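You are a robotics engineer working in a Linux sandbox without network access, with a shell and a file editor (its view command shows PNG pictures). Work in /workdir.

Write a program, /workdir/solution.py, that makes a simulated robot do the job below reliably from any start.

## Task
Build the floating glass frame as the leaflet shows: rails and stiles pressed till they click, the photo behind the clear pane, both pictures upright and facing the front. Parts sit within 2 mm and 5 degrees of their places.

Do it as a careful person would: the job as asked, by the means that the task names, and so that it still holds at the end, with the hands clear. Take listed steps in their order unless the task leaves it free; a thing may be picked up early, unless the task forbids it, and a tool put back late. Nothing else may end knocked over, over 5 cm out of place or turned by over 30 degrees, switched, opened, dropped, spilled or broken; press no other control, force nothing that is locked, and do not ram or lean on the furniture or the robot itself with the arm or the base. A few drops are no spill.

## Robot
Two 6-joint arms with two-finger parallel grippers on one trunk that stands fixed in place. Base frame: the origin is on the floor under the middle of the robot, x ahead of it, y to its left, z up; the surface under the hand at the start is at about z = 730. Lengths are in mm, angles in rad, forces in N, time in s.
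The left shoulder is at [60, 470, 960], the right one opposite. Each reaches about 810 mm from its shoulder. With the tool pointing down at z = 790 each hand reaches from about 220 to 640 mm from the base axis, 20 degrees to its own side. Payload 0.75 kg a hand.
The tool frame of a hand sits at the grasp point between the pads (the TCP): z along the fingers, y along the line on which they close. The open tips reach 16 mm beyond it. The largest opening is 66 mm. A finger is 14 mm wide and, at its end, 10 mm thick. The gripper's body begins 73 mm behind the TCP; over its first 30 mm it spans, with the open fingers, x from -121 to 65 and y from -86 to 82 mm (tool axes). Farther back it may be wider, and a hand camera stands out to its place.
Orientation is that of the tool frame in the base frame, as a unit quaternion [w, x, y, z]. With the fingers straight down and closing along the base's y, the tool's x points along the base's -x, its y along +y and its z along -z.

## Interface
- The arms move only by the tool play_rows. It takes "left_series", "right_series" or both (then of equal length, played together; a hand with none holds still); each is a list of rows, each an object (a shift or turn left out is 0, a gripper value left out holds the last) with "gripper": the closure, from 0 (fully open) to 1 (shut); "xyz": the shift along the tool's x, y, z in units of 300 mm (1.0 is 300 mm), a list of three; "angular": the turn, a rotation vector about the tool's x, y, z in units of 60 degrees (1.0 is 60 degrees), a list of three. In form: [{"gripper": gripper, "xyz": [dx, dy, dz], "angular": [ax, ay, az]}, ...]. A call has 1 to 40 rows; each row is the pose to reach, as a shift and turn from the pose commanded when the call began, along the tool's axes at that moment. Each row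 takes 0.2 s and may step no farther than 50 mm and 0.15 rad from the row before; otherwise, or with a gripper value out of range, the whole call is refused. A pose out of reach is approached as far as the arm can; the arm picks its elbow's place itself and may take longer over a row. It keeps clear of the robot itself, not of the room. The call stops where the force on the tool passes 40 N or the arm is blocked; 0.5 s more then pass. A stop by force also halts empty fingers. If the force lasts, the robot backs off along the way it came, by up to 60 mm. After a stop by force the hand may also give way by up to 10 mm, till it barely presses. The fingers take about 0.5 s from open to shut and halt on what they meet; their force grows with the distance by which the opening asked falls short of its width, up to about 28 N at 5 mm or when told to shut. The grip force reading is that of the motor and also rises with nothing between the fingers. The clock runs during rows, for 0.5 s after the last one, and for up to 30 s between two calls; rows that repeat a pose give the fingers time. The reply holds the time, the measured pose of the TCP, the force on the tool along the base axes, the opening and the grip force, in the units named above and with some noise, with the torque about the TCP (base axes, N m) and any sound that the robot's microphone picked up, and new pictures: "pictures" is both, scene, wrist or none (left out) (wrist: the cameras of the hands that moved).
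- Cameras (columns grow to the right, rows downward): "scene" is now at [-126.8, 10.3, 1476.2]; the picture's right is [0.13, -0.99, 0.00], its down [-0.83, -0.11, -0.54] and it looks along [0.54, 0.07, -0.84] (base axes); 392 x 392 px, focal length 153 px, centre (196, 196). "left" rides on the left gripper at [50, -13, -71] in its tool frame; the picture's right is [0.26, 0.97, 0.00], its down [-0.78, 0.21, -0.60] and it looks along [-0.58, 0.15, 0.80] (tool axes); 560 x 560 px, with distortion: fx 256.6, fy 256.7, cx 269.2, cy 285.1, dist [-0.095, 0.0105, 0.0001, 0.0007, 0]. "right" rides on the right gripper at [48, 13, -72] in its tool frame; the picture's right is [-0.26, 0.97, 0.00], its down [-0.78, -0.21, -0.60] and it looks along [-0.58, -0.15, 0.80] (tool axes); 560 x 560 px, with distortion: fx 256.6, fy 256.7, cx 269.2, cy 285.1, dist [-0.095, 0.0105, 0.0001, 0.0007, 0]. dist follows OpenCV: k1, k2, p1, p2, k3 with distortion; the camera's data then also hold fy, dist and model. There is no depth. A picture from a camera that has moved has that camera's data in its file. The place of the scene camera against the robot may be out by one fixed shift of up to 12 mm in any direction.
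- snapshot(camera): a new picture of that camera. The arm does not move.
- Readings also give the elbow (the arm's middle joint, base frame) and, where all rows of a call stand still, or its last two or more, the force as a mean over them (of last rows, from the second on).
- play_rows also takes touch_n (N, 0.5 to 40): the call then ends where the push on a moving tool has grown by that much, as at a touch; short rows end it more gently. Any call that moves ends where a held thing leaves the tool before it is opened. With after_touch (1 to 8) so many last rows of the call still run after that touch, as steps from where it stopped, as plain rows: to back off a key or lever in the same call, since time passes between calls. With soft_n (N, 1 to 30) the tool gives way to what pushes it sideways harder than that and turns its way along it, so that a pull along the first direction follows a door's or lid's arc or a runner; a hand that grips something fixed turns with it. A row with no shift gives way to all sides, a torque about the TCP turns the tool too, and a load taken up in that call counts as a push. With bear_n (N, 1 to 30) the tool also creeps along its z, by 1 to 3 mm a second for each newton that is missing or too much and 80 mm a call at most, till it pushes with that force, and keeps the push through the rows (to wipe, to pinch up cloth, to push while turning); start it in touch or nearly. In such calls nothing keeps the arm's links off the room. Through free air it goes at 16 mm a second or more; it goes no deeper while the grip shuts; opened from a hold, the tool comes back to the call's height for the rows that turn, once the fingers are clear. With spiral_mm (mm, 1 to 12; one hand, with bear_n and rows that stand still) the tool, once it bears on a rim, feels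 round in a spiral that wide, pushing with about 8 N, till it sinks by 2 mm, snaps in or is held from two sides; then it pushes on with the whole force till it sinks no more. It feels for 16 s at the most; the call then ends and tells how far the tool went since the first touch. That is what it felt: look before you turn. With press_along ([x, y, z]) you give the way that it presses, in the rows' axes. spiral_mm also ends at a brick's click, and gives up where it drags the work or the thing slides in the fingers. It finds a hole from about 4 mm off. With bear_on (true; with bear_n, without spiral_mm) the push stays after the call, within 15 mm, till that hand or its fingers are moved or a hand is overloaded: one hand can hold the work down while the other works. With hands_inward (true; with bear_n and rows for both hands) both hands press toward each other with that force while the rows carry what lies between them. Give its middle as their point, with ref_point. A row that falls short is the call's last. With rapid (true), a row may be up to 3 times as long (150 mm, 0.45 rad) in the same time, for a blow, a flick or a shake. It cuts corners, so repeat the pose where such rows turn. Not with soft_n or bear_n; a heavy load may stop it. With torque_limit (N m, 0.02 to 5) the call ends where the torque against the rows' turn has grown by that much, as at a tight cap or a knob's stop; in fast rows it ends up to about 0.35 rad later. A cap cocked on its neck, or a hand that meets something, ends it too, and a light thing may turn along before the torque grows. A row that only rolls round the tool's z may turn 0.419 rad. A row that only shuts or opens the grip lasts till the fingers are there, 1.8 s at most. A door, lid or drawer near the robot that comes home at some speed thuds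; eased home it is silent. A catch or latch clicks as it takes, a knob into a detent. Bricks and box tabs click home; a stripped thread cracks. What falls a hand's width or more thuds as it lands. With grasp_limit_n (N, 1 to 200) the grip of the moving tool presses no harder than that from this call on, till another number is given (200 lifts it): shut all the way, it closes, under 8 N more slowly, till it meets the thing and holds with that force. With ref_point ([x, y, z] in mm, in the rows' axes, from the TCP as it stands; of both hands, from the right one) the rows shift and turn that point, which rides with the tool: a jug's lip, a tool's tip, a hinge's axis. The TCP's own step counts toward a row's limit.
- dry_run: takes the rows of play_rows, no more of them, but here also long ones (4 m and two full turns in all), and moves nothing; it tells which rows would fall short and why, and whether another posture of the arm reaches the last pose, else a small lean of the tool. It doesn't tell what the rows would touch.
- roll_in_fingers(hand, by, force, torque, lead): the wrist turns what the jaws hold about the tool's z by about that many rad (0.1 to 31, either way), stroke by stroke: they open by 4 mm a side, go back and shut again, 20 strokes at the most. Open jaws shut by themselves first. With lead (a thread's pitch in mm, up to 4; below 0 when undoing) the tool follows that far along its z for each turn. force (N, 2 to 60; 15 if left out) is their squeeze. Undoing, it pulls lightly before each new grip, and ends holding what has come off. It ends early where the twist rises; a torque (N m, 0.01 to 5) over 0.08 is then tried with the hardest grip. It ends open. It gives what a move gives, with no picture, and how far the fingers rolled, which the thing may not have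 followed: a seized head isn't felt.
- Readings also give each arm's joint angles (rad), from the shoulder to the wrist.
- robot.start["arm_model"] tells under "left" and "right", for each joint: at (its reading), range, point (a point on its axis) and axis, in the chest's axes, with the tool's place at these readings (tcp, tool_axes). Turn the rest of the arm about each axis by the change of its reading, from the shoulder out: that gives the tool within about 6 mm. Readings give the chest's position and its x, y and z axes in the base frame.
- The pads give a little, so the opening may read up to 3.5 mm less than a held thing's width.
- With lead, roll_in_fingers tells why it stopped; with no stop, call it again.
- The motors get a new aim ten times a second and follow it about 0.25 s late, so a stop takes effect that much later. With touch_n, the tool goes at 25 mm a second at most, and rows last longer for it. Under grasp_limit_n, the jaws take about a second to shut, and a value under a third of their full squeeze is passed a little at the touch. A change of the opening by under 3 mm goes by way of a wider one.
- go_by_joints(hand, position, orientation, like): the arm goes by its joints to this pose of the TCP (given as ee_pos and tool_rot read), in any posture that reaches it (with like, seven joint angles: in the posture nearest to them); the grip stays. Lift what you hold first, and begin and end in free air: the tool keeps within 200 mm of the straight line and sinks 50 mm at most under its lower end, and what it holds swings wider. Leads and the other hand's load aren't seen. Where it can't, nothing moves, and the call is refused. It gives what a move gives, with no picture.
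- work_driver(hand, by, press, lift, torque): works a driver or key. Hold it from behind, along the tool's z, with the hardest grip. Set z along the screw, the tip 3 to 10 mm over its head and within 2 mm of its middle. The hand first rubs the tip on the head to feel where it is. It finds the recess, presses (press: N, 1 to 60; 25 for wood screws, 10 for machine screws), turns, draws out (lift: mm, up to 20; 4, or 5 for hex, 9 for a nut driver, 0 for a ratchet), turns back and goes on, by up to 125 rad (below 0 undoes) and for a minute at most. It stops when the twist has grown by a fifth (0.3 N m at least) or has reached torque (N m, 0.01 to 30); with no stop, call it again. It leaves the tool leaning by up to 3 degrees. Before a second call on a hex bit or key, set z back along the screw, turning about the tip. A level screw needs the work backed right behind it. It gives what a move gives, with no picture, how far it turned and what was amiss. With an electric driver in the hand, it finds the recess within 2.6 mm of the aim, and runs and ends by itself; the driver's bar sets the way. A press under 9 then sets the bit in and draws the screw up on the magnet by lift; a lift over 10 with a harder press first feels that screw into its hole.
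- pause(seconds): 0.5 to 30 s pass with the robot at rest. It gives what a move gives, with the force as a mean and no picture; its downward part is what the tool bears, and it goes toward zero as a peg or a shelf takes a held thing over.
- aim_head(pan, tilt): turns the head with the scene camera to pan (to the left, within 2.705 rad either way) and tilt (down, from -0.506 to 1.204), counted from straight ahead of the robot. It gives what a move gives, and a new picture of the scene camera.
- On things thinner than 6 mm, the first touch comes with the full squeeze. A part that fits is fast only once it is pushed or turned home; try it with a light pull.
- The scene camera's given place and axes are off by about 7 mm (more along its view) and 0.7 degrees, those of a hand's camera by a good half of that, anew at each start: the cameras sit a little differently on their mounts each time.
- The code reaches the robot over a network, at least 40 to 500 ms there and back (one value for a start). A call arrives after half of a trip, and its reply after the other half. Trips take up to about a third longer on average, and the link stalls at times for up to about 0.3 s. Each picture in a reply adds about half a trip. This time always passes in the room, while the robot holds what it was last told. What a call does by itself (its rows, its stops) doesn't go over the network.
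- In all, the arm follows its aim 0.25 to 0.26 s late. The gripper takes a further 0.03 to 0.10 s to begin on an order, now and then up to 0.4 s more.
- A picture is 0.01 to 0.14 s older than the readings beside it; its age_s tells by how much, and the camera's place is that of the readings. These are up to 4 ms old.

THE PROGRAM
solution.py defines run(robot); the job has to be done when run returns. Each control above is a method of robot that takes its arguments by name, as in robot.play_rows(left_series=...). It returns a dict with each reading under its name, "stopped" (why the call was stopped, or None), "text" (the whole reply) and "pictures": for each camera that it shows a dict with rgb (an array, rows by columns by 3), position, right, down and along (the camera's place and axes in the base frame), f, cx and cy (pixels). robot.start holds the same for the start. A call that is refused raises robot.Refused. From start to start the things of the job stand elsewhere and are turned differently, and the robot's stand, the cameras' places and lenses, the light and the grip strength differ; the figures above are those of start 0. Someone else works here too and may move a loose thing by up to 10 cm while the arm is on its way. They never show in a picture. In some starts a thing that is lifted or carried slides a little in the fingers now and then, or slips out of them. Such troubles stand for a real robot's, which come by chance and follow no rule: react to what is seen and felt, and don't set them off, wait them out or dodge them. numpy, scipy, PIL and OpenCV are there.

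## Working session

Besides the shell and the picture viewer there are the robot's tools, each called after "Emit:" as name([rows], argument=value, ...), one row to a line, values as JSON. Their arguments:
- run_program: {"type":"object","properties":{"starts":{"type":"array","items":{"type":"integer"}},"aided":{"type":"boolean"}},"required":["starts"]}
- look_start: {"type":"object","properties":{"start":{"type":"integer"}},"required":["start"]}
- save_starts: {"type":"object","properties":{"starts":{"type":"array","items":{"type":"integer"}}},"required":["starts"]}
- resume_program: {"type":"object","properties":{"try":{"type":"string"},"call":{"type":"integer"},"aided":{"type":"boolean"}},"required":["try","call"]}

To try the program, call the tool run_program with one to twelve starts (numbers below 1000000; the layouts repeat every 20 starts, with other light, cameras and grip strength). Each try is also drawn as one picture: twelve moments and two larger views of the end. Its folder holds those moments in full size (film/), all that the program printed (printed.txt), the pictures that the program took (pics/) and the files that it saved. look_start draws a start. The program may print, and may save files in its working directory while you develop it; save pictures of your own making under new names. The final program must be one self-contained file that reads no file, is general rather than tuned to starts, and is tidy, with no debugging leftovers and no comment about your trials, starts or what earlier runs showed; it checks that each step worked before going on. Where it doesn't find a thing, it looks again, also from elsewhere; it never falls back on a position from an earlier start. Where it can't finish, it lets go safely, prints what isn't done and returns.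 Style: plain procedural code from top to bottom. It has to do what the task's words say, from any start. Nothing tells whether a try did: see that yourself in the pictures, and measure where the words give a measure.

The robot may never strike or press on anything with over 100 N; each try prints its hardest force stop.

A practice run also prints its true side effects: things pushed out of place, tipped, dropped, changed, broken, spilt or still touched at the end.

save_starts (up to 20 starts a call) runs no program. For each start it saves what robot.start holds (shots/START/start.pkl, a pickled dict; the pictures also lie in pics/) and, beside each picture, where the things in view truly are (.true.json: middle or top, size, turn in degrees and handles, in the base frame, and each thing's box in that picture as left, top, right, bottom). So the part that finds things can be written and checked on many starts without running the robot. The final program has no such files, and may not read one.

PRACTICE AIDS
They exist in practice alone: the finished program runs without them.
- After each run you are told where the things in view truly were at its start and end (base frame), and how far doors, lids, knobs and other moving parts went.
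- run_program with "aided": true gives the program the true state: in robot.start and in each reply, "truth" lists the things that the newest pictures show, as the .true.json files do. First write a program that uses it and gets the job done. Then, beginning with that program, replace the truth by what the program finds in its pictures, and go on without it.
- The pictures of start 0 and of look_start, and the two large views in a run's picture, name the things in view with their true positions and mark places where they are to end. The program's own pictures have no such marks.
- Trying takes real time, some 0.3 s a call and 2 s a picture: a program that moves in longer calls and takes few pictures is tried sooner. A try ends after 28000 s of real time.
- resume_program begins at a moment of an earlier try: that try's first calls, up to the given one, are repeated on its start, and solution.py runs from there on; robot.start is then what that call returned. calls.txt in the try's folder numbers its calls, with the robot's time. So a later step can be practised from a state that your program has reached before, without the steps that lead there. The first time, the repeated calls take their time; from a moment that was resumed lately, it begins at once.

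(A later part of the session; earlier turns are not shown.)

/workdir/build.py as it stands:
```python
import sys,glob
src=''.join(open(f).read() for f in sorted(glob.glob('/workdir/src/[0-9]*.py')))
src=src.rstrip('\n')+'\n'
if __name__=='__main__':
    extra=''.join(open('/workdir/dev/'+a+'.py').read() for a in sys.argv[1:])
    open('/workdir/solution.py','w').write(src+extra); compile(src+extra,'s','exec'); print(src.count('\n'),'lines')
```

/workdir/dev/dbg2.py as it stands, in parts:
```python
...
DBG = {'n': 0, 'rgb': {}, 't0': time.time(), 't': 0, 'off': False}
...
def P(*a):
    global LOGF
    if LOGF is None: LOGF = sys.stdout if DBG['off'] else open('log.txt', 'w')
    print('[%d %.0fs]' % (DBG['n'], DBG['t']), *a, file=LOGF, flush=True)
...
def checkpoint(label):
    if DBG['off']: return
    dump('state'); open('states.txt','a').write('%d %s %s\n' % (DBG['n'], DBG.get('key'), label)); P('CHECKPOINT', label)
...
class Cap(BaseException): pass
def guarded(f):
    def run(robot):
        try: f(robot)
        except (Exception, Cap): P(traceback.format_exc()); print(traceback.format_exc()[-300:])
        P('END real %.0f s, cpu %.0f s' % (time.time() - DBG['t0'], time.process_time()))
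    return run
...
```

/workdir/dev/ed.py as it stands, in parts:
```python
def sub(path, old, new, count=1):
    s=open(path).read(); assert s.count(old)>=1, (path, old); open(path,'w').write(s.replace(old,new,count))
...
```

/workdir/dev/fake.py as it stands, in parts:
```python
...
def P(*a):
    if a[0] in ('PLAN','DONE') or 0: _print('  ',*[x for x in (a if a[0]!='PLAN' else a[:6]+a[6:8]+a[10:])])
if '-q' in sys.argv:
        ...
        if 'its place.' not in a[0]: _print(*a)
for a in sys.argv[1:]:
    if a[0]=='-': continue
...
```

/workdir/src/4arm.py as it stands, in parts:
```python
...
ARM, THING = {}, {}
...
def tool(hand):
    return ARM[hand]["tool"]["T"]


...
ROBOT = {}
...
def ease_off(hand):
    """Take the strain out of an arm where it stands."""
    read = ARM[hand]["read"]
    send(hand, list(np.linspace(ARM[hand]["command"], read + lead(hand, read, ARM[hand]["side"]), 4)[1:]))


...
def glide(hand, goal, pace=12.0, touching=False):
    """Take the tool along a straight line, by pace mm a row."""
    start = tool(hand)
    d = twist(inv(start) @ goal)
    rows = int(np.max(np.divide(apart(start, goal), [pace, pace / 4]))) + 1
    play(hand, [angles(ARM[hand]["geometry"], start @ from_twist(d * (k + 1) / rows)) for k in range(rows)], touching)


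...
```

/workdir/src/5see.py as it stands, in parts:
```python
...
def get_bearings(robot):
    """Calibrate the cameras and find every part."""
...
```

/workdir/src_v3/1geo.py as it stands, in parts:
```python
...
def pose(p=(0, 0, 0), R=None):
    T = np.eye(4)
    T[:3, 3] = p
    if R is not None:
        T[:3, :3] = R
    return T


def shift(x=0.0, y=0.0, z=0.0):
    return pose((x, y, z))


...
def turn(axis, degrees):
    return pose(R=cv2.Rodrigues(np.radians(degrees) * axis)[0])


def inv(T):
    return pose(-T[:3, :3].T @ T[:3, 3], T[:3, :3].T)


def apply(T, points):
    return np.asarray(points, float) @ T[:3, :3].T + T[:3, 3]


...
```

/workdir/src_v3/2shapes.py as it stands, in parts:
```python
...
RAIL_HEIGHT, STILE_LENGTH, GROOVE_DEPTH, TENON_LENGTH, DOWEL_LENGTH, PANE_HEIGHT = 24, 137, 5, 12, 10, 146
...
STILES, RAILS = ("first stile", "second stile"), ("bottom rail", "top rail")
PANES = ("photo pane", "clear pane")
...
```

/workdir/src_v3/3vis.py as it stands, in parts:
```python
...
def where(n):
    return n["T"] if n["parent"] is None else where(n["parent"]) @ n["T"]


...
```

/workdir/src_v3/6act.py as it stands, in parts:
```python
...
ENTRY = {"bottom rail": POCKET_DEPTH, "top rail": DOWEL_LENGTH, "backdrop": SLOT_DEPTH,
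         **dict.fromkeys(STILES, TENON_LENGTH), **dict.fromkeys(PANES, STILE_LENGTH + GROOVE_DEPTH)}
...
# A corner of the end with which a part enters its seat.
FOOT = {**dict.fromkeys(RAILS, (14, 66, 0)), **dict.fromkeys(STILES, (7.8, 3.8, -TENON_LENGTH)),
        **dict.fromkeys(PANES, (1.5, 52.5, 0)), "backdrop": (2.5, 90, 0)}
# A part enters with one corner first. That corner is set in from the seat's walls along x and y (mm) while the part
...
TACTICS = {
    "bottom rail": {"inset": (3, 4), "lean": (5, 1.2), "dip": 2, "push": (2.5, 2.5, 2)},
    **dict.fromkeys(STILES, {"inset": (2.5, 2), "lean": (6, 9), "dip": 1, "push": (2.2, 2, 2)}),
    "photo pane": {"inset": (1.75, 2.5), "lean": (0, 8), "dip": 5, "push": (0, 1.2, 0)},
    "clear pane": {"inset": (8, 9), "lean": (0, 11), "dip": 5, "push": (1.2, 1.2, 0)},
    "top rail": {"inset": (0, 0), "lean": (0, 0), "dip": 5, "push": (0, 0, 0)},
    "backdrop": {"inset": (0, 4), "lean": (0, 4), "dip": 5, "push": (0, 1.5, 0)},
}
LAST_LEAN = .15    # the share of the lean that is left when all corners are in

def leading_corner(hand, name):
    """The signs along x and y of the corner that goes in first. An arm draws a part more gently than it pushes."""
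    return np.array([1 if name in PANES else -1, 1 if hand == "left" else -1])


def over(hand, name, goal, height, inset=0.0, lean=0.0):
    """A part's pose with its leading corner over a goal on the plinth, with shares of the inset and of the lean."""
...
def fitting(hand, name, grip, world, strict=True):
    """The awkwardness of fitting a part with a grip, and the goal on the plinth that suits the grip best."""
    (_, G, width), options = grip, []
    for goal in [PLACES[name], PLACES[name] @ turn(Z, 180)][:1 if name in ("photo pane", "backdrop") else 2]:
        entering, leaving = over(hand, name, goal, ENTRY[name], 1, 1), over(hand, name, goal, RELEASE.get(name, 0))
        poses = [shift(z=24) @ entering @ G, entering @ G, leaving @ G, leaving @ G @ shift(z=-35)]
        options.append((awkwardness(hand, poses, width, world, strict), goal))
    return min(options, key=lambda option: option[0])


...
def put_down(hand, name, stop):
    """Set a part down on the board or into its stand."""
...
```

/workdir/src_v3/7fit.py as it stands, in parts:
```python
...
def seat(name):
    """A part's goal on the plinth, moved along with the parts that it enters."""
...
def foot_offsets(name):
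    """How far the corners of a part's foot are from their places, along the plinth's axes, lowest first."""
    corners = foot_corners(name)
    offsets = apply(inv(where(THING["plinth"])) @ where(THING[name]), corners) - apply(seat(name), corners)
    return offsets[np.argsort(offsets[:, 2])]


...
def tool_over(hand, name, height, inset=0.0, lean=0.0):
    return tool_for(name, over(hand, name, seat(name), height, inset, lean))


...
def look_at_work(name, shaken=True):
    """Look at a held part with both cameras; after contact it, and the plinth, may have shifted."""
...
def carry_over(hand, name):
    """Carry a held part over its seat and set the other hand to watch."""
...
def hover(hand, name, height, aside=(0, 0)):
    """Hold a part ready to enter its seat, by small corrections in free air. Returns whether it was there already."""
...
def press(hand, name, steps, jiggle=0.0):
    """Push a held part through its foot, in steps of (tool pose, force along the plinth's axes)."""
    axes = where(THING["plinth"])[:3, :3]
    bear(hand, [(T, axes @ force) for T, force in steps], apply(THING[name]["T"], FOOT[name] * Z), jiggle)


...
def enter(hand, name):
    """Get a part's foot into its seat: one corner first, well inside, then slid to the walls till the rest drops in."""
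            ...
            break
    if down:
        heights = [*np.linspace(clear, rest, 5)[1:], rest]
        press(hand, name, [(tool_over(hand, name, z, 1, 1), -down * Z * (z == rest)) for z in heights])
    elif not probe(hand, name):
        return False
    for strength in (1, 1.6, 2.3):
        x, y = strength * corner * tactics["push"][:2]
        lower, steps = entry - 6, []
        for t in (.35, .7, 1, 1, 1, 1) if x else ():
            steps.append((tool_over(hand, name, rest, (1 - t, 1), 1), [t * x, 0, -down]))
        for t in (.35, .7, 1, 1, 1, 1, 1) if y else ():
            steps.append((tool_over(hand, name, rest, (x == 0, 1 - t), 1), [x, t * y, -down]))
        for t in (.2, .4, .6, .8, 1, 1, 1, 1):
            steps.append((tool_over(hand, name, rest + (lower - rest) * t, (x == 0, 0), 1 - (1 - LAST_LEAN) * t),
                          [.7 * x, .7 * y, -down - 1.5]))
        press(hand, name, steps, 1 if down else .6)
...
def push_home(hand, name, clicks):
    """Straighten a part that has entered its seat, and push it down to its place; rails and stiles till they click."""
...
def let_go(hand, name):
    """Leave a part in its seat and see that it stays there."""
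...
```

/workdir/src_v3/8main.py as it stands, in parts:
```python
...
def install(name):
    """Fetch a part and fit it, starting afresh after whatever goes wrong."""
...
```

```bash
cd /workdir && python - <<'EOF'
exec(open('dev/ed.py').read())
sub('src/7fit.py','lower, steps = entry - 6, []','lower, steps = entry - (8 if name in PANES else 6), []')
sub('src/6act.py','LAST_LEAN = .15 ','LAST_LEAN = .18 ')
sub('src/6act.py','''        poses = [shift(z=24) @ entering @ G, entering @ G, leaving @ G, leaving @ G @ shift(z=-35)]
''','''        upright = over(hand, name, goal, ENTRY[name] - 6)
        poses = [shift(z=24) @ entering @ G, entering @ G, upright @ G, leaving @ G, leaving @ G @ shift(z=-35)]
''')
sub('src/6act.py','"dip": 5, "push": (1.2, 1.2, 0)}','"dip": 5, "push": (.8, 1.2, 0)}')
sub('src/6act.py','''FOOT = {**dict.fromkeys(RAILS, (14, 66, 0)), **dict.fromkeys(STILES, (7.8, 3.8, -TENON_LENGTH)),
        **dict.fromkeys(PANES, (1.5, 52.5, 0)), "backdrop": (2.5, 90, 0)}''','''FOOT = {"bottom rail": (14, 66, 0), **dict.fromkeys(STILES, (7.8, 3.8, -TENON_LENGTH)),
        **dict.fromkeys(PANES, (1.5, 52.5, 0)), "top rail": (-2.5, -59, 0), "backdrop": (2.5, 90, 0)}''')
sub('src/6act.py','''"top rail": {"inset": (0, 0), "lean": (0, 0), "dip": 5, "push": (0, 0, 0)}''','''"top rail": {"inset": (1.5, 1.5), "lean": (-8, -8), "dip": 0, "push": (1.5, 1.5, 2)}''')
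EOF
cat > dev/t15.py <<'EOF'


# ---- practice: top rail variants, then panes
TOPV = {'A': dict(inset=(1.5, 1.5), lean=(-8, -8), push=(1.5, 1.5, 2), beyond=0, rest=.5),
        'B': dict(inset=(1.5, 1.5), lean=(0, -3), push=(1, 1, 1.5), beyond=-.7, rest=.5),
        'C': dict(inset=(2, 0), lean=(-10, 0), push=(2, 0, 2), beyond=0, rest=.5),
        'D': dict(inset=(-.8, -.8), lean=(0, -3), push=(0, 0, 0), beyond=1, rest=-1)}
def yawed(hand, name, T, degrees):
    pivot = pose(apply(where(THING['plinth']), seat(name)[:3, 3] + [0, -57 * leading_corner(hand, name)[1], 0]))
    return pivot @ turn(Z, degrees) @ inv(pivot) @ T
def top_try(hand, v, n):
    name = 'top rail'; V = TOPV[v]; TACTICS[name].update(V); c = leading_corner(hand, name); entry = ENTRY[name]
    p0 = where(THING['plinth'])[:2, 3]
    clear, rest = entry + 5, entry + V['rest']; x, y = c * V['push'][:2]; down = V['push'][2]
    glide(hand, tool_over(hand, name, clear + 3, 1, 1), 5)
    for _ in range(2):
        look_at_work(name, False)
        if hover(hand, name, clear): break
    steps = [(tool_over(hand, name, z, 1, 1), -down * Z * (z == rest)) for z in [*np.linspace(clear, rest, 5)[1:], rest]]
    press(hand, name, steps)
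    steps = []
    if v != 'D':
        for t in (.2, .4, .6, .8, 1, 1, 1, 1): steps.append((tool_over(hand, name, rest, 1 + (V['beyond'] - 1) * t, 1), [t * x, t * y, -down]))
    for t in (.3, .6, 1, 1, 1): steps.append((tool_over(hand, name, rest + (entry - 3.5 - rest) * t, V['beyond'], 1), [.7 * x, .7 * y, -2]))
    press(hand, name, steps, 1); look_at_work(name)
    o = foot_offsets(name); first = o[0, 2] < entry - 1.3; both = o[3, 2] < entry - 1 or v == 'C' and o[1, 2] < entry - 1.3; k = 0
    while first and not both and k < 3:
        k += 1; w = 2 * (-1) ** k; depth = entry - 5.5
        def at(h, lx, yaw):
            TACTICS[name]['lean'] = (lx, -np.degrees((h - depth) / 118)); return yawed(hand, name, tool_over(hand, name, depth, 0, 1), yaw)
        lx = .4 * V['lean'][0]
        steps = [(at(entry + 3, lx, 0), [0, 0, -1])] * 2 + [(at(entry + 3, lx, .6 * w), [0, 0, -1]), (at(entry + 1.5, lx, .6 * w), [0, 0, -1])]
        steps += [(at(entry - .5 - 1.5 * j / 15, lx, w * s), [0, 0, -2]) for j, s in enumerate((.6, .4, .2, 0, -.2, -.4, -.7, -1, -.5, 0, .3, .6, .8, .4, 0, 0))]
        steps += [(at(entry - 4, 0, 0), [0, 0, -2])] * 4
        press(hand, name, steps, 1); look_at_work(name); o = foot_offsets(name)
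        both = o[3, 2] < entry - 1.3; first = o[0, 2] < entry - 1.3
    P('STAT top', v, hand, 'first', int(first or k > 0), 'both', int(both), 'k', k, 'z', o[:, 2].round(1), 'drag', (where(THING['plinth'])[:2, 3] - p0).round(1))
    TACTICS[name].update(V); withdraw(hand, name)
def withdraw(hand, name):
    ease_off(hand)
    glide(hand, shift(z=ENTRY[name] + 9 - foot_offsets(name)[0, 2]) @ tool(hand), 3)
PANEV = {'photo pane': [dict(inset=(1.75, 2.5), lean=(0, 8)), dict(inset=(1.75, 1.5), lean=(0, 5))],
         'clear pane': [dict(push=(.8, 1.2, 0)), dict(push=(1.4, 1.2, 0))]}
def pane_try(hand, name, n):
    TACTICS[name].update(PANEV[name][n % 2]); p0 = where(THING['plinth'])[:2, 3]; c0 = DBG['n']
    ok = enter(hand, name)
    P('STAT', name, n % 2, hand, 'ok', int(ok), 'calls', DBG['n'] - c0, 'drag', (where(THING['plinth'])[:2, 3] - p0).round(1))
    ease_off(hand); glide(hand, shift(z=ENTRY[name] + 14 - foot_offsets(name)[0, 2]) @ tool(hand), 5); look_at_work(name)
_fit_in2 = fit_in
def fit_in(hand, name):
    if name not in ('top rail',) + PANES or DBG.get('did ' + name): return _fit_in2(hand, name)
    checkpoint('held ' + name); carry_over(hand, name); DBG['cap'] = DBG['t'] + 900; DBG['did ' + name] = True
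    if name == 'top rail':
        for n in range(12): top_try(hand, 'ABCD'[(n + DBG['n0']) % 4], n)
        glide(hand, shift(z=20) @ tool(hand), 8); put_down(hand, name, THING[name]['origin']); return
    for n in range(3): pane_try(hand, name, n + DBG['n0'])
    TACTICS[name].update(PANEV[name][(DBG['n0'] + 1) % 2]); DBG['cap'] = DBG['t'] + 300
    for _ in range(3):
        clicks = ROBOT["clicks"]; c0 = DBG['n']; ok = enter(hand, name); P('STAT', name, (DBG['n0'] + 1) % 2, hand, 'ok', int(ok), 'calls', DBG['n'] - c0)
        if ok and push_home(hand, name, clicks): return let_go(hand, name)
        ease_off(hand); glide(hand, shift(z=ENTRY[name] + 14 - foot_offsets(name)[0, 2]) @ tool(hand), 5); look_at_work(name)
    raise Cap()
def practice(robot):
    get_bearings(robot); DBG['n0'] = int(abs(robot.start['left_contact_force'][0] * 10 + robot.start['right_contact_force'][1] * 10 + robot.start['pictures']['left']['f'] * 10)) % 4
    for name in ('bottom rail', *STILES, 'top rail', *PANES): install(name)
run = guarded(practice)
EOF
python build.py dbg2 t15 && cat dev/c4.py | head -40
```

```text
1742 lines
# planner on true layouts
exec(open('dev/off.py').read()); exec(open('dev/dbg2.py').read()); DBG['off']=True
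def setup(s,Pn=None):
    st=pickle.load(open('shots/%d/start.pkl'%s,'rb'))
    THING.clear()
    for hand in HANDS:
        ARM[hand] = {"errors": np.zeros(30), "doubt": np.diag(ARM_DOUBT ** 2), "tool": node(np.eye(4)),"side": np.zeros(6), "open hand": shape([(s, HAND) for s in hand_solids(66, 1.5)])}
    note_readings(st); DBG['st']=st
    tr=json.load(open('shots/%d/pics/000_scene.true.json'%s))['things']
    Pc={1:(525,0),4:(575,50),13:(575,50),6:(525,100),9:(525,100),16:(525,100),8:(475,150),10:(475,0),17:(475,0),11:(475,100),12:(475,100),14:(475,-50),15:(475,-50)}.get(s%20,(475,50)); d=np.subtract(Pn or Pc,Pc); Pc=Pn or Pc; Pl=shift(Pc[0],Pc[1],759)
    THING['plinth']=node(Pl,spread(1,1),None,SHAPES['plinth']); THING['board']=node(Pl@shift(-50,0,-20),spread(1,1),None,SHAPES['board'])
    for n in STANDS: THING[n]=in_stand(n,THING['board'])
    for n,(x,y,yaw) in zip(STILES,[(-107,-182,2),(-115,-236,-3)]): THING[n]=node(Pl@shift(x,y,-6)@turn(Z,yaw)@turn(Y,-90)@shift(z=-STILE_LENGTH/2),spread(1,1),None,STILE)
    for n in RAILS:
        t=[t for t in tr if n in t['name']]
        c,yaw=(t[0]['centre'][:2]+d,t[0]['yaw']) if t else ((Pc[0]-110,Pc[1]+(250 if n[0]=='b' else -320)),0)
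        THING[n]=node(shift(c[0],c[1],739)@turn(Z,yaw-90),spread(1,1),None,SHAPES[n])
```

```bash
cd /workdir && sed -e 's/^for a in sys.argv\[1:\]:/exec(open("dev\/t15.py").read())\ndef practice(robot):\n    get_bearings(robot); DBG["n0"]=0\n    for name in ("bottom rail", *STILES, "top rail", *PANES): install(name)\nrun=practice\nfor a in sys.argv[1:]:/' -e "s/if a\[0\] in ('PLAN','DONE') or 0/if a[0] in ('PLAN','DONE') or a[0].startswith('STAT')/" dev/fake.py > /tmp/fake2.py && (timeout 500 python /tmp/fake2.py 0 > /tmp/a.txt 2>&1 & timeout 500 python dev/fake.py -q 14 4 > /tmp/b.txt 2>&1; wait); cut -c1-200 /tmp/a.txt /tmp/b.txt
```

```text
layout 0 [475.  50.]
   PLAN bottom rail left cost 4.5 pad [ 0. 42. 17.] dir [ 0.   -0.64 -0.77] stop [-171.77   22.96  -20.      0.      0.     -8.49] 16.3s
   PLAN bottom rail left cost 0.0 pad [ 0.  0. 17.] dir [ 0.  0. -1.] stop None 4.0s
   DONE bottom rail [0. 0. 0. 0. 0. 0.] clicks 1
   PLAN first stile right cost 0.8 pad [ 0.  0. 24.] dir [-0.97  0.   -0.26] stop [-170.14 -110.69   -6.    -78.71  -62.66  -78.71] 7.2s
   PLAN first stile left cost 0.5 pad [ 0.  0. 24.] dir [-0.82  0.   -0.57] stop None 2.6s
   DONE first stile [ 0.  0.  0.  0.  0. -0.] clicks 2
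   PLAN second stile right cost 0.5 pad [ 0.  0. 24.] dir [-0.91  0.   -0.42] stop None 3.0s
   DONE second stile [ 0.  0.  0.  0.  0. -0.] clicks 3
   PLAN top rail right cost 0.2 pad [ 0.  0. 10.] dir [ 0.   -0.14 -0.99] stop [-158.02 -158.95  -20.      0.      0.     -1.01] 8.3s
   PLAN top rail left cost 0.8 pad [ 0.  0. 10.] dir [ 0.   -0.5  -0.87] stop None 3.1s
   STAT top A left first 1 both 1 k 1 z [4.5 4.5 6.  6. ] drag [0. 0.]
   STAT top B left first 1 both 1 k 1 z [4.5 4.5 6.  6. ] drag [0. 0.]
   STAT top C left first 1 both 1 k 0 z [6.5 6.5 7.4 7.4] drag [0. 0.]
   STAT top D left first 1 both 1 k 1 z [4.5 4.5 6.  6. ] drag [0. 0.]
   STAT top A left first 1 both 1 k 1 z [4.5 4.5 6.  6. ] drag [0. 0.]
   STAT top B left first 1 both 1 k 1 z [4.5 4.5 6.  6. ] drag [0. 0.]
   STAT top C left first 1 both 1 k 0 z [6.5 6.5 7.4 7.4] drag [0. 0.]
   STAT top D left first 1 both 1 k 1 z [4.5 4.5 6.  6. ] drag [0. 0.]
   STAT top A left first 1 both 1 k 1 z [4.5 4.5 6.  6. ] drag [0. 0.]
   STAT top B left first 1 both 1 k 1 z [4.5 4.5 6.  6. ] drag [0. 0.]
   STAT top C left first 1 both 1 k 0 z [6.5 6.5 7.4 7.4] drag [0. 0.]
   STAT top D left first 1 both 1 k 1 z [4.5 4.5 6.  6. ] drag [0. 0.]
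   DONE top rail [-132.02 -158.95 -174.     -0.     -0.     -1.01] clicks 3
   PLAN photo pane left cost 0.6 pad [  0.   0. 134.] dir [ 0.   -0.57 -0.82] stop None 2.4s
   STAT photo pane 0 left ok 1 calls 5 drag [0. 0.]
   STAT photo pane 1 left ok 1 calls 5 drag [0. 0.]
   STAT photo pane 0 left ok 1 calls 5 drag [0. 0.]
   STAT photo pane 1 left ok 1 calls 5
   DONE photo pane [0. 0. 0. 0. 0. 0.] clicks 3
   PLAN clear pane left cost 1.1 pad [  0.   0. 141.] dir [ 0.    0.57 -0.82] stop None 2.8s
   STAT clear pane 0 left ok 1 calls 5 drag [0. 0.]
   STAT clear pane 1 left ok 1 calls 5 drag [0. 0.]
   STAT clear pane 0 left ok 1 calls 5 drag [0. 0.]
   STAT clear pane 1 left ok 1 calls 5
   DONE clear pane [ 0.  0.  0.  0.  0. -0.] clicks 3
 t 904

layout 14 [475. -50.]
  bottom l 4.0 [42 17] ->  bottom r 0.0 [ 0 17]  first  r 0.5 [ 0 24]  second r 1.3 [ 0 24] ->  second r 0.5 [ 0 24]  photo  l 1.3 [  0 141]  clear  l 1.3 [  0 141]  top ra r 3.5 [42 10] ->  top ra r 

layout 4 [575.  50.]
  bottom l 4.5 [42 17] ->  bottom l 0.8 [ 0 17]  first  r 1.3 [ 0 24] ->  first  l 0.5 [ 0 24]  second r 0.5 [ 0 24]  photo  l 2.0 [ 13 141]  clear  l 1.5 [  0 141]  top ra r 0.0 [ 0 10] ->  top ra l 
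```

Emit:
run_program(starts=[60,61,63,64,66,68,70,71,74,75,77,79])

```text
start 60: the program ran to its end; ended at 807 s after 428 calls; force stops 5, the hardest at 44 N; side effects: ff top is still touched; picture: runs/025_start60/film.png
truly, at the start (base frame, mm): sunset photo pane middle [443.0, 290.0, 816.0], turned -90.0 degrees; clear cover pane middle [518.0, 350.0, 816.0], turned -90.0 degrees; backdrop picture middle [538.0, -205.0, 850.0], turned -90.0 degrees; mortised bottom rail middle [395.0, 299.0, 751.0], turned -98.0 degrees; grooved stile middle [368.0, -132.0, 753.0], turned -88.0 degrees; grooved stile middle [360.0, -186.0, 753.0], turned -93.0 degrees; nailed top rail middle [412.0, -285.0, 747.0], turned -137.0 degrees; floating frame parts board middle [425.0, 50.0, 745.0], turned -90.0 degrees; weighted plinth middle [475.0, 50.0, 749.0], turned -90.0 degrees; round foot middle [520.0, -445.0, 739.0], turned -90.0 degrees; floating glass frame leaflet middle [756.0, 42.0, 863.0], turned -86.0 degrees
truly, at the end (base frame, mm): sunset photo pane middle [443.0, 290.0, 816.0], turned -90.0 degrees; clear cover pane middle [518.0, 350.0, 816.0], turned -90.0 degrees; backdrop picture middle [536.0, -205.0, 850.0], turned -90.0 degrees; mortised bottom rail middle [321.0, -123.0, 764.0], turned 105.0 degrees; grooved stile middle [307.0, -68.0, 844.0], turned 105.0 degrees; grooved stile middle [336.0, -178.0, 844.0], turned 105.0 degrees; nailed top rail middle [321.0, -123.0, 922.0], turned 105.0 degrees; weighted plinth middle [346.0, -116.0, 749.0], turned -75.0 degrees; floating frame parts board middle [425.0, 50.0, 745.0], turned -90.0 degrees; round foot middle [520.0, -445.0, 739.0], turned -90.0 degrees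; finial collar middle [520.0, -525.0, 735.0], turned -90.0 degrees; tapered stem middle [610.0, -445.0, 741.0], turned -90.0 degrees; ball bead middle [520.0, -615.0, 744.0], turned -90.0 degrees
the left arm was stopped: stopped in row 5 (left hand): the arm was blocked; the commanded pose is now the measured one; trying again
the left arm was stopped: stopped in row 13 (left hand): the force on the tool passed its limit at 40 N (the readings are from after the stop); the commanded pose is now the measured one; trying again
the left arm was stopped: stopped in row 6 (left hand): the force on the tool passed its limit at 43 N (the readings are from after the stop); the commanded pose is now the measured one; trying again
the left arm was stopped: stopped in row 5 (left hand): the force on the tool passed its limit at 40 N (the readings are from after the stop); the commanded pose is now the measured one; trying again
the left arm was stopped: stopped in row 6 (left hand): the force on the tool passed its limit at 44 N (the readings are from after the stop); the commanded pose is now the measured one; trying again
the left arm was stopped: stopped in row 5 (left hand): the force on the tool passed its limit at 43 N (the readings are from after the stop); the commanded pose is now the measured one; trying again
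4, in install
    if THING[name]['parent'] is not THING['plinth']: _install(name)
                                                     ~~~~~~~~^^^^^^
  File "solution.py", line 1719, in install
    raise Trouble(f"the {name} could not be fitted")
<run_path>.Trouble: the top rail could not be fitted

start 61: the program ran to its end; ended at 633 s after 271 calls; force stops 0; side effects: ff top is still touched; picture: runs/025_start61/film.png
truly, at the start (base frame, mm): sunset photo pane middle [493.0, 240.0, 816.0], turned -90.0 degrees; clear cover pane middle [568.0, 300.0, 816.0], turned -90.0 degrees; backdrop picture middle [588.0, -255.0, 850.0], turned -90.0 degrees; mortised bottom rail middle [434.0, 259.0, 751.0], turned 66.0 degrees; grooved stile middle [418.0, -182.0, 753.0], turned -88.0 degrees; grooved stile middle [410.0, -236.0, 753.0], turned -93.0 degrees; nailed top rail middle [415.0, -320.0, 747.0], turned -2.0 degrees; floating frame parts board middle [475.0, 0.0, 745.0], turned -90.0 degrees; weighted plinth middle [525.0, 0.0, 749.0], turned -90.0 degrees
truly, at the end (base frame, mm): sunset photo pane middle [493.0, 240.0, 816.0], turned -90.0 degrees; clear cover pane middle [568.0, 300.0, 816.0], turned -90.0 degrees; backdrop picture middle [586.0, -255.0, 850.0], turned -90.0 degrees; mortised bottom rail middle [491.0, -31.0, 766.0], turned -94.0 degrees; grooved stile middle [489.0, -87.0, 846.0], turned 86.0 degrees; grooved stile middle [497.0, 26.0, 845.0], turned 85.0 degrees; nailed top rail middle [495.0, -31.0, 924.0], turned -94.0 degrees; weighted plinth middle [517.0, -32.0, 750.0], turned -94.0 degrees; floating frame parts board middle [475.0, 0.0, 745.0], turned -90.0 degrees; floating glass frame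 leaflet middle [775.0, -45.0, 863.0], turned -88.0 degrees
the first stile is not where it was; trying again
the plinth is not where it was; trying again
e up for from now on
       ~~~~^^^^^^^^^^^^^^^^
  File "solution.py", line 750, in send
    raise Trouble(f"the {hand} arm was stopped: {reply['stopped']}")
<run_path>.Trouble: the right arm was stopped: stopped in row 4 (right hand): the arm was blocked; the commanded pose is now the measured one

start 63: the program ran to its end; ended at 708 s after 286 calls; force stops 4, the hardest at 48 N; side effects: ff top is still touched; picture: runs/025_start63/film.png
truly, at the start (base frame, mm): sunset photo pane middle [443.0, 290.0, 816.0], turned -90.0 degrees; clear cover pane middle [518.0, 350.0, 816.0], turned -90.0 degrees; backdrop picture middle [538.0, -205.0, 850.0], turned -90.0 degrees; mortised bottom rail middle [335.0, 301.0, 751.0], turned 73.0 degrees; grooved stile middle [368.0, -132.0, 753.0], turned -88.0 degrees; grooved stile middle [360.0, -186.0, 753.0], turned -93.0 degrees; nailed top rail middle [346.0, -259.0, 747.0], turned -177.0 degrees; floating frame parts board middle [425.0, 50.0, 745.0], turned -90.0 degrees; weighted plinth middle [475.0, 50.0, 749.0], turned -90.0 degrees; round foot middle [520.0, -445.0, 739.0], turned -90.0 degrees
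truly, at the end (base frame, mm): sunset photo pane middle [443.0, 290.0, 816.0], turned -90.0 degrees; backdrop picture middle [536.0, -205.0, 850.0], turned -90.0 degrees; mortised bottom rail middle [334.0, -34.0, 765.0], turned -99.0 degrees; grooved stile middle [341.0, 23.0, 844.0], turned 81.0 degrees; grooved stile middle [323.0, -90.0, 844.0], turned 82.0 degrees; nailed top rail middle [330.0, -33.0, 922.0], turned -99.0 degrees; weighted plinth middle [360.0, -38.0, 750.0], turned -99.0 degrees; floating frame parts board middle [425.0, 50.0, 745.0], turned -90.0 degrees; round foot middle [520.0, -445.0, 739.0], turned -90.0 degrees; floating glass frame leaflet middle [750.0, 6.0, 863.0], turned -80.0 degrees; finial collar middle [520.0, -525.0, 735.0], turned -90.0 degrees; ball bead middle [520.0, -615.0, 744.0], turned -90.0 degrees
the bottom rail has slipped out of the fingers; trying again
the top rail is not where it was; trying again
the left arm was stopped: stopped in row 4 (left hand): the arm was blocked; the commanded pose is now the measured one; trying again
the left arm was stopped: stopped in row 10 (left hand): the force on the tool passed its limit at 40 N (the readings are from after the stop); the commanded pose is now the measured one; trying again
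the left arm was stopped: stopped in row 7 (left hand): the force on the tool passed its limit at 40 N (the readings are from after the stop); the commanded pose is now the measured one; trying again
the left arm was stopped: stopped in row 6 (left hand): the force on the tool passed its limit at 41 N (the readings are from after the stop); the commanded pose is now the measured one; trying again
the left arm was stopped: stopped in row 5 (left hand): the force on the tool passed its limit at 48 N (the readings are from after the stop); the commanded pose is now the measured one; trying again
4, in install
    if THING[name]['parent'] is not THING['plinth']: _install(name)
                                                     ~~~~~~~~^^^^^^
  File "solution.py", line 1719, in install
    raise Trouble(f"the {name} could not be fitted")
<run_path>.Trouble: the top rail could not be fitted

start 64: the program ran to its end; ended at 607 s after 264 calls; force stops 0; side effects: ff top is still touched; picture: runs/025_start64/film.png
truly, at the start (base frame, mm): sunset photo pane middle [543.0, 290.0, 816.0], turned -90.0 degrees; clear cover pane middle [618.0, 350.0, 816.0], turned -90.0 degrees; backdrop picture middle [638.0, -205.0, 850.0], turned -90.0 degrees; mortised bottom rail middle [478.0, 288.0, 751.0], turned 103.0 degrees; grooved stile middle [468.0, -132.0, 753.0], turned -88.0 degrees; grooved stile middle [460.0, -186.0, 753.0], turned -93.0 degrees; nailed top rail middle [465.0, -270.0, 747.0], turned -2.0 degrees; floating frame parts board middle [525.0, 50.0, 745.0], turned -90.0 degrees; weighted plinth middle [575.0, 50.0, 749.0], turned -90.0 degrees; round foot middle [620.0, -445.0, 739.0], turned -90.0 degrees; tapered stem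 middle [710.0, -445.0, 741.0], turned -90.0 degrees
truly, at the end (base frame, mm): sunset photo pane middle [543.0, 290.0, 816.0], turned -90.0 degrees; clear cover pane middle [618.0, 350.0, 816.0], turned -90.0 degrees; backdrop picture middle [636.0, -205.0, 850.0], turned -90.0 degrees; mortised bottom rail middle [528.0, 77.0, 776.0], turned 98.0 degrees; grooved stile middle [548.0, 22.0, 855.0], turned 99.0 degrees; grooved stile middle [532.0, 135.0, 855.0], turned 98.0 degrees; nailed top rail middle [552.0, 80.0, 932.0], turned 98.0 degrees; weighted plinth middle [551.0, 80.0, 757.0], turned -82.0 degrees; floating frame parts board middle [525.0, 50.0, 745.0], turned -90.0 degrees; floating glass frame leaflet middle [855.0, -55.0, 863.0], turned -87.0 degrees
the bottom rail is not where it was; trying again
the left arm does not get where it should; trying again
the plinth is not where it was; trying again
ade up for from now on
       ~~~~^^^^^^^^^^^^^^^^
  File "solution.py", line 750, in send
    raise Trouble(f"the {hand} arm was stopped: {reply['stopped']}")
<run_path>.Trouble: the left arm was stopped: stopped in row 4 (left hand): the arm was blocked; the commanded pose is now the measured one

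start 66: the program ran to its end; ended at 1001 s after 468 calls; force stops 6, the hardest at 45 N; side effects: ff board is still touched; ff top is still touched; picture: runs/025_start66/film.png
truly, at the start (base frame, mm): sunset photo pane middle [493.0, 340.0, 816.0], turned -90.0 degrees; clear cover pane middle [568.0, 400.0, 816.0], turned -90.0 degrees; backdrop picture middle [588.0, -155.0, 850.0], turned -90.0 degrees; mortised bottom rail middle [407.0, 342.0, 751.0], turned 154.0 degrees; grooved stile middle [418.0, -82.0, 753.0], turned -88.0 degrees; grooved stile middle [410.0, -136.0, 753.0], turned -93.0 degrees; nailed top rail middle [415.0, -220.0, 747.0], turned -2.0 degrees; floating frame parts board middle [475.0, 100.0, 745.0], turned -90.0 degrees; weighted plinth middle [525.0, 100.0, 749.0], turned -90.0 degrees; round foot middle [570.0, -395.0, 739.0], turned -90.0 degrees
truly, at the end (base frame, mm): sunset photo pane middle [493.0, 340.0, 816.0], turned -90.0 degrees; clear cover pane middle [567.0, 400.0, 816.0], turned -90.0 degrees; backdrop picture middle [586.0, -155.0, 850.0], turned -90.0 degrees; mortised bottom rail middle [492.0, 103.0, 764.0], turned 87.0 degrees; grooved stile middle [489.0, 46.0, 844.0], turned 87.0 degrees; grooved stile middle [495.0, 160.0, 846.0], turned -94.0 degrees; nailed top rail middle [347.0, -6.0, 793.0], turned 72.0 degrees; floating frame parts board middle [475.0, 100.0, 745.0], turned -90.0 degrees; weighted plinth middle [518.0, 102.0, 749.0], turned -93.0 degrees; floating glass frame leaflet middle [816.0, 115.0, 863.0], turned -97.0 degrees
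the first stile is not where it was; trying again
the left arm was stopped: stopped in row 5 (left hand): the force on the tool passed its limit at 42 N (the readings are from after the stop); the commanded pose is now the measured one; trying again
the left arm was stopped: stopped in row 4 (left hand): the force on the tool passed its limit at 43 N (the readings are from after the stop); the commanded pose is now the measured one; trying again
the left arm was stopped: stopped in row 4 (left hand): the force on the tool passed its limit at 43 N (the readings are from after the stop); the commanded pose is now the measured one; trying again
the left arm was stopped: stopped in row 5 (left hand): the force on the tool passed its limit at 45 N (the readings are from after the stop); the commanded pose is now the measured one; trying again
the left arm was stopped: stopped in row 5 (left hand): the force on the tool passed its limit at 42 N (the readings are from after the stop); the commanded pose is now the measured one; trying again
the left arm was stopped: stopped in row 5 (left hand): the force on the tool passed its limit at 44 N (the readings are from after the stop); the commanded pose is now the measured one; trying again
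4, in install
    if THING[name]['parent'] is not THING['plinth']: _install(name)
                                                     ~~~~~~~~^^^^^^
  File "solution.py", line 1719, in install
    raise Trouble(f"the {name} could not be fitted")
<run_path>.Trouble: the top rail could not be fitted

start 68: the program ran to its end; ended at 565 s after 275 calls; force stops 0; side effects: ff top is still touched; picture: runs/025_start68/film.png
truly, at the start (base frame, mm): sunset photo pane middle [443.0, 390.0, 816.0], turned -90.0 degrees; clear cover pane middle [518.0, 450.0, 816.0], turned -90.0 degrees; backdrop picture middle [538.0, -105.0, 850.0], turned -90.0 degrees; mortised bottom rail middle [317.0, 408.0, 751.0], turned 146.0 degrees; grooved stile middle [368.0, -32.0, 753.0], turned -88.0 degrees; grooved stile middle [360.0, -86.0, 753.0], turned -93.0 degrees; nailed top rail middle [365.0, -170.0, 747.0], turned -2.0 degrees; floating frame parts board middle [425.0, 150.0, 745.0], turned -90.0 degrees; weighted plinth middle [475.0, 150.0, 749.0], turned -90.0 degrees; round foot middle [520.0, -345.0, 739.0], turned -90.0 degrees; tapered stem middle [610.0, -345.0, 741.0], turned -90.0 degrees
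truly, at the end (base frame, mm): sunset photo pane middle [442.0, 390.0, 816.0], turned -90.0 degrees; clear cover pane middle [517.0, 450.0, 816.0], turned -90.0 degrees; backdrop picture middle [536.0, -105.0, 850.0], turned -90.0 degrees; mortised bottom rail middle [431.0, 202.0, 779.0], turned 81.0 degrees; grooved stile middle [436.0, 143.0, 856.0], turned 82.0 degrees; grooved stile middle [454.0, 255.0, 857.0], turned 81.0 degrees; nailed top rail middle [458.0, 196.0, 934.0], turned -99.0 degrees; weighted plinth middle [454.0, 198.0, 759.0], turned -99.0 degrees; floating frame parts board middle [425.0, 150.0, 745.0], turned -90.0 degrees; floating glass frame leaflet middle [764.0, 240.0, 863.0], turned -100.0 degrees
the plinth is not where it was; trying again
ade up for from now on
       ~~~~^^^^^^^^^^^^^^^^
  File "solution.py", line 750, in send
    raise Trouble(f"the {hand} arm was stopped: {reply['stopped']}")
<run_path>.Trouble: the left arm was stopped: stopped in row 5 (left hand): the arm was blocked; the commanded pose is now the measured one

start 70: the program ran to its end; ended at 74 s after 16 calls; force stops 0; side effects: none; picture: runs/025_start70/film.png
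truly, at the start (base frame, mm): sunset photo pane middle [443.0, 240.0, 816.0], turned -90.0 degrees; clear cover pane middle [518.0, 300.0, 816.0], turned -90.0 degrees; backdrop picture middle [538.0, -255.0, 850.0], turned -90.0 degrees; mortised bottom rail middle [346.0, 254.0, 751.0], turned -5.0 degrees; grooved stile middle [368.0, -182.0, 753.0], turned -88.0 degrees; grooved stile middle [360.0, -236.0, 753.0], turned -93.0 degrees; nailed top rail middle [365.0, -320.0, 747.0], turned -2.0 degrees; floating frame parts board middle [425.0, 0.0, 745.0], turned -90.0 degrees; weighted plinth middle [475.0, 0.0, 749.0], turned -90.0 degrees; round foot middle [520.0, -495.0, 739.0], turned -90.0 degrees; tapered stem middle [610.0, -495.0, 741.0], turned -90.0 degrees; finial collar middle [520.0, -575.0, 735.0], turned -90.0 degrees
truly, at the end (base frame, mm): sunset photo pane middle [443.0, 240.0, 816.0], turned -90.0 degrees; clear cover pane middle [518.0, 300.0, 816.0], turned -90.0 degrees; backdrop picture middle [538.0, -255.0, 850.0], turned -90.0 degrees; mortised bottom rail middle [344.0, 258.0, 751.0], turned -5.0 degrees; grooved stile middle [368.0, -182.0, 753.0], turned -88.0 degrees; grooved stile middle [360.0, -236.0, 753.0], turned -93.0 degrees; nailed top rail middle [365.0, -320.0, 747.0], turned -2.0 degrees; floating frame parts board middle [425.0, 0.0, 745.0], turned -90.0 degrees; weighted plinth middle [475.0, 0.0, 749.0], turned -90.0 degrees; round foot middle [520.0, -495.0, 739.0], turned -90.0 degrees; floating glass frame leaflet middle [748.0, -29.0, 863.0], turned -100.0 degrees
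the bottom rail has slipped out of the fingers; trying again
^^^^^^^^^^^^^^^^^^^^^^^^^^^^^^^^^^^^^^^^^
  File "solution.py", line 750, in send
    raise Trouble(f"the {hand} arm was stopped: {reply['stopped']}")
<run_path>.Trouble: the left arm was stopped: stopped in row 2 (left hand): the held thing left the tool; the commanded pose is now the measured one

start 71: the program ran to its end; ended at 197 s after 67 calls; force stops 0; side effects: none; picture: runs/025_start71/film.png
truly, at the start (base frame, mm): sunset photo pane middle [443.0, 340.0, 816.0], turned -90.0 degrees; clear cover pane middle [518.0, 400.0, 816.0], turned -90.0 degrees; backdrop picture middle [538.0, -155.0, 850.0], turned -90.0 degrees; mortised bottom rail middle [335.0, 340.0, 751.0], turned -86.0 degrees; grooved stile middle [368.0, -82.0, 753.0], turned -88.0 degrees; grooved stile middle [360.0, -136.0, 753.0], turned -93.0 degrees; nailed top rail middle [365.0, -220.0, 747.0], turned -2.0 degrees; floating frame parts board middle [425.0, 100.0, 745.0], turned -90.0 degrees; weighted plinth middle [475.0, 100.0, 749.0], turned -90.0 degrees; round foot middle [520.0, -395.0, 739.0], turned -90.0 degrees
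truly, at the end (base frame, mm): sunset photo pane middle [443.0, 340.0, 816.0], turned -90.0 degrees; backdrop picture middle [537.0, -155.0, 850.0], turned -90.0 degrees; mortised bottom rail middle [447.0, 101.0, 764.0], turned -90.0 degrees; grooved stile middle [343.0, -27.0, 753.0], turned 167.0 degrees; grooved stile middle [360.0, -136.0, 753.0], turned -93.0 degrees; nailed top rail middle [365.0, -220.0, 747.0], turned -2.0 degrees; floating frame parts board middle [425.0, 100.0, 745.0], turned -90.0 degrees; weighted plinth middle [473.0, 101.0, 749.0], turned -90.0 degrees; round foot middle [520.0, -395.0, 739.0], turned -90.0 degrees; finial collar middle [520.0, -475.0, 735.0], turned -90.0 degrees; ball bead middle [520.0, -565.0, 744.0], turned -90.0 degrees; floating glass frame leaflet middle [768.0, 81.0, 863.0], turned -103.0 degrees; tapered stem middle [610.0, -395.0, 741.0], turned -90.0 degrees
the first stile has slipped out of the fingers; trying again
^^^^^^^^^^^^^^^^^^^^^^^^^^^^^^^^^^^^^^^^^
  File "solution.py", line 750, in send
    raise Trouble(f"the {hand} arm was stopped: {reply['stopped']}")
<run_path>.Trouble: the left arm was stopped: stopped in row 1 (left hand): the held thing left the tool; the commanded pose is now the measured one

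start 74: the program ran to its end; ended at 603 s after 280 calls; force stops 0; side effects: ff top is still touched; picture: runs/025_start74/film.png
truly, at the start (base frame, mm): sunset photo pane middle [443.0, 190.0, 816.0], turned -90.0 degrees; clear cover pane middle [518.0, 250.0, 816.0], turned -90.0 degrees; backdrop picture middle [538.0, -305.0, 850.0], turned -90.0 degrees; mortised bottom rail middle [375.0, 187.0, 751.0], turned -107.0 degrees; grooved stile middle [368.0, -232.0, 753.0], turned -88.0 degrees; grooved stile middle [360.0, -286.0, 753.0], turned -93.0 degrees; nailed top rail middle [423.0, -371.0, 747.0], turned -157.0 degrees; floating frame parts board middle [425.0, -50.0, 745.0], turned -90.0 degrees; weighted plinth middle [475.0, -50.0, 749.0], turned -90.0 degrees; round foot middle [520.0, -545.0, 739.0], turned -90.0 degrees; tapered stem middle [610.0, -545.0, 741.0], turned -90.0 degrees; floating glass frame leaflet middle [767.0, -73.0, 863.0], turned -91.0 degrees
truly, at the end (base frame, mm): sunset photo pane middle [443.0, 190.0, 816.0], turned -90.0 degrees; clear cover pane middle [518.0, 250.0, 816.0], turned -90.0 degrees; backdrop picture middle [536.0, -305.0, 850.0], turned -90.0 degrees; mortised bottom rail middle [434.0, -82.0, 772.0], turned 87.0 degrees; grooved stile middle [445.0, -26.0, 851.0], turned 87.0 degrees; grooved stile middle [439.0, -140.0, 852.0], turned 87.0 degrees; nailed top rail middle [450.0, -83.0, 929.0], turned -93.0 degrees; weighted plinth middle [458.0, -84.0, 755.0], turned -93.0 degrees; floating frame parts board middle [425.0, -50.0, 745.0], turned -90.0 degrees; floating glass frame leaflet middle [767.0, -73.0, 863.0], turned -91.0 degrees
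the plinth is not where it was; trying again
e up for from now on
       ~~~~^^^^^^^^^^^^^^^^
  File "solution.py", line 750, in send
    raise Trouble(f"the {hand} arm was stopped: {reply['stopped']}")
<run_path>.Trouble: the right arm was stopped: stopped in row 4 (right hand): the arm was blocked; the commanded pose is now the measured one

start 75: the program ran to its end; ended at 705 s after 335 calls; force stops 0; side effects: ff top is still touched; picture: runs/025_start75/film.png
truly, at the start (base frame, mm): sunset photo pane middle [443.0, 190.0, 816.0], turned -90.0 degrees; clear cover pane middle [518.0, 250.0, 816.0], turned -90.0 degrees; backdrop picture middle [538.0, -305.0, 850.0], turned -90.0 degrees; mortised bottom rail middle [354.0, 174.0, 751.0], turned 104.0 degrees; grooved stile middle [368.0, -232.0, 753.0], turned -88.0 degrees; grooved stile middle [360.0, -286.0, 753.0], turned -93.0 degrees; nailed top rail middle [365.0, -370.0, 747.0], turned -2.0 degrees; floating frame parts board middle [425.0, -50.0, 745.0], turned -90.0 degrees; weighted plinth middle [475.0, -50.0, 749.0], turned -90.0 degrees; round foot middle [520.0, -545.0, 739.0], turned -90.0 degrees; finial collar middle [520.0, -625.0, 735.0], turned -90.0 degrees; tapered stem middle [610.0, -545.0, 741.0], turned -90.0 degrees; floating glass frame leaflet middle [760.0, -29.0, 863.0], turned -93.0 degrees; candle cup middle [610.0, -625.0, 747.0], turned -90.0 degrees
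truly, at the end (base frame, mm): sunset photo pane middle [443.0, 190.0, 816.0], turned -90.0 degrees; clear cover pane middle [518.0, 250.0, 816.0], turned -90.0 degrees; backdrop picture middle [536.0, -305.0, 850.0], turned -90.0 degrees; mortised bottom rail middle [429.0, -103.0, 774.0], turned 100.0 degrees; grooved stile middle [428.0, -45.0, 853.0], turned 101.0 degrees; grooved stile middle [449.0, -157.0, 853.0], turned 101.0 degrees; nailed top rail middle [448.0, -99.0, 930.0], turned -80.0 degrees; weighted plinth middle [453.0, -99.0, 756.0], turned -80.0 degrees; floating frame parts board middle [425.0, -50.0, 745.0], turned -90.0 degrees; floating glass frame leaflet middle [760.0, -29.0, 863.0], turned -93.0 degrees
the plinth is not where it was; trying again
e up for from now on
       ~~~~^^^^^^^^^^^^^^^^
  File "solution.py", line 750, in send
    raise Trouble(f"the {hand} arm was stopped: {reply['stopped']}")
<run_path>.Trouble: the right arm was stopped: stopped in row 5 (right hand): the arm was blocked; the commanded pose is now the measured one

start 77: the program ran to its end; ended at 470 s after 208 calls; force stops 0; side effects: ff top is still touched; picture: runs/025_start77/film.png
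truly, at the start (base frame, mm): sunset photo pane middle [443.0, 240.0, 816.0], turned -90.0 degrees; clear cover pane middle [518.0, 300.0, 816.0], turned -90.0 degrees; backdrop picture middle [538.0, -255.0, 850.0], turned -90.0 degrees; mortised bottom rail middle [335.0, 240.0, 751.0], turned -86.0 degrees; grooved stile middle [368.0, -182.0, 753.0], turned -88.0 degrees; grooved stile middle [360.0, -236.0, 753.0], turned -93.0 degrees; nailed top rail middle [364.0, -336.0, 747.0], turned 179.0 degrees; round foot middle [520.0, -495.0, 739.0], turned -90.0 degrees; floating frame parts board middle [425.0, 0.0, 745.0], turned -90.0 degrees; weighted plinth middle [475.0, 0.0, 749.0], turned -90.0 degrees; tapered stem middle [610.0, -495.0, 741.0], turned -90.0 degrees; finial collar middle [520.0, -575.0, 735.0], turned -90.0 degrees; candle cup middle [610.0, -575.0, 747.0], turned -90.0 degrees; spool spindle middle [700.0, -495.0, 745.0], turned -90.0 degrees; ball bead middle [520.0, -665.0, 744.0], turned -90.0 degrees; vase spindle middle [700.0, -575.0, 756.0], turned -90.0 degrees
truly, at the end (base frame, mm): sunset photo pane middle [443.0, 240.0, 816.0], turned -90.0 degrees; clear cover pane middle [518.0, 300.0, 816.0], turned -90.0 degrees; backdrop picture middle [536.0, -255.0, 850.0], turned -90.0 degrees; mortised bottom rail middle [443.0, -42.0, 777.0], turned -97.0 degrees; grooved stile middle [449.0, -100.0, 855.0], turned 84.0 degrees; grooved stile middle [462.0, 13.0, 855.0], turned 83.0 degrees; nailed top rail middle [468.0, -45.0, 932.0], turned -97.0 degrees; weighted plinth middle [466.0, -45.0, 758.0], turned -97.0 degrees; floating frame parts board middle [425.0, 0.0, 745.0], turned -90.0 degrees; floating glass frame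 leaflet middle [763.0, 57.0, 863.0], turned -98.0 degrees
the plinth is not where it was; trying again
e up for from now on
       ~~~~^^^^^^^^^^^^^^^^
  File "solution.py", line 750, in send
    raise Trouble(f"the {hand} arm was stopped: {reply['stopped']}")
<run_path>.Trouble: the right arm was stopped: stopped in row 5 (right hand): the arm was blocked; the commanded pose is now the measured one

start 79: the program ran to its end; ended at 549 s after 246 calls; force stops 0; side effects: ff top is still touched; picture: runs/025_start79/film.png
truly, at the start (base frame, mm): sunset photo pane middle [443.0, 290.0, 816.0], turned -90.0 degrees; clear cover pane middle [518.0, 350.0, 816.0], turned -90.0 degrees; backdrop picture middle [538.0, -205.0, 850.0], turned -90.0 degrees; mortised bottom rail middle [335.0, 290.0, 751.0], turned -86.0 degrees; grooved stile middle [368.0, -132.0, 753.0], turned -88.0 degrees; grooved stile middle [360.0, -186.0, 753.0], turned -93.0 degrees; nailed top rail middle [365.0, -270.0, 747.0], turned -2.0 degrees; floating frame parts board middle [425.0, 50.0, 745.0], turned -90.0 degrees; weighted plinth middle [475.0, 50.0, 749.0], turned -90.0 degrees
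truly, at the end (base frame, mm): sunset photo pane middle [443.0, 290.0, 816.0], turned -90.0 degrees; clear cover pane middle [518.0, 350.0, 816.0], turned -90.0 degrees; backdrop picture middle [536.0, -205.0, 850.0], turned -90.0 degrees; mortised bottom rail middle [437.0, 82.0, 778.0], turned -80.0 degrees; grooved stile middle [441.0, 141.0, 856.0], turned 100.0 degrees; grooved stile middle [460.0, 28.0, 856.0], turned 100.0 degrees; nailed top rail middle [464.0, 87.0, 933.0], turned 100.0 degrees; weighted plinth middle [460.0, 86.0, 758.0], turned -80.0 degrees; floating frame parts board middle [425.0, 50.0, 745.0], turned -90.0 degrees; floating glass frame leaflet middle [770.0, 4.0, 863.0], turned -83.0 degrees
the plinth is not where it was; trying again
ade up for from now on
       ~~~~^^^^^^^^^^^^^^^^
  File "solution.py", line 750, in send
    raise Trouble(f"the {hand} arm was stopped: {reply['stopped']}")
<run_path>.Trouble: the left arm was stopped: stopped in row 4 (left hand): the arm was blocked; the commanded pose is now the measured one
```

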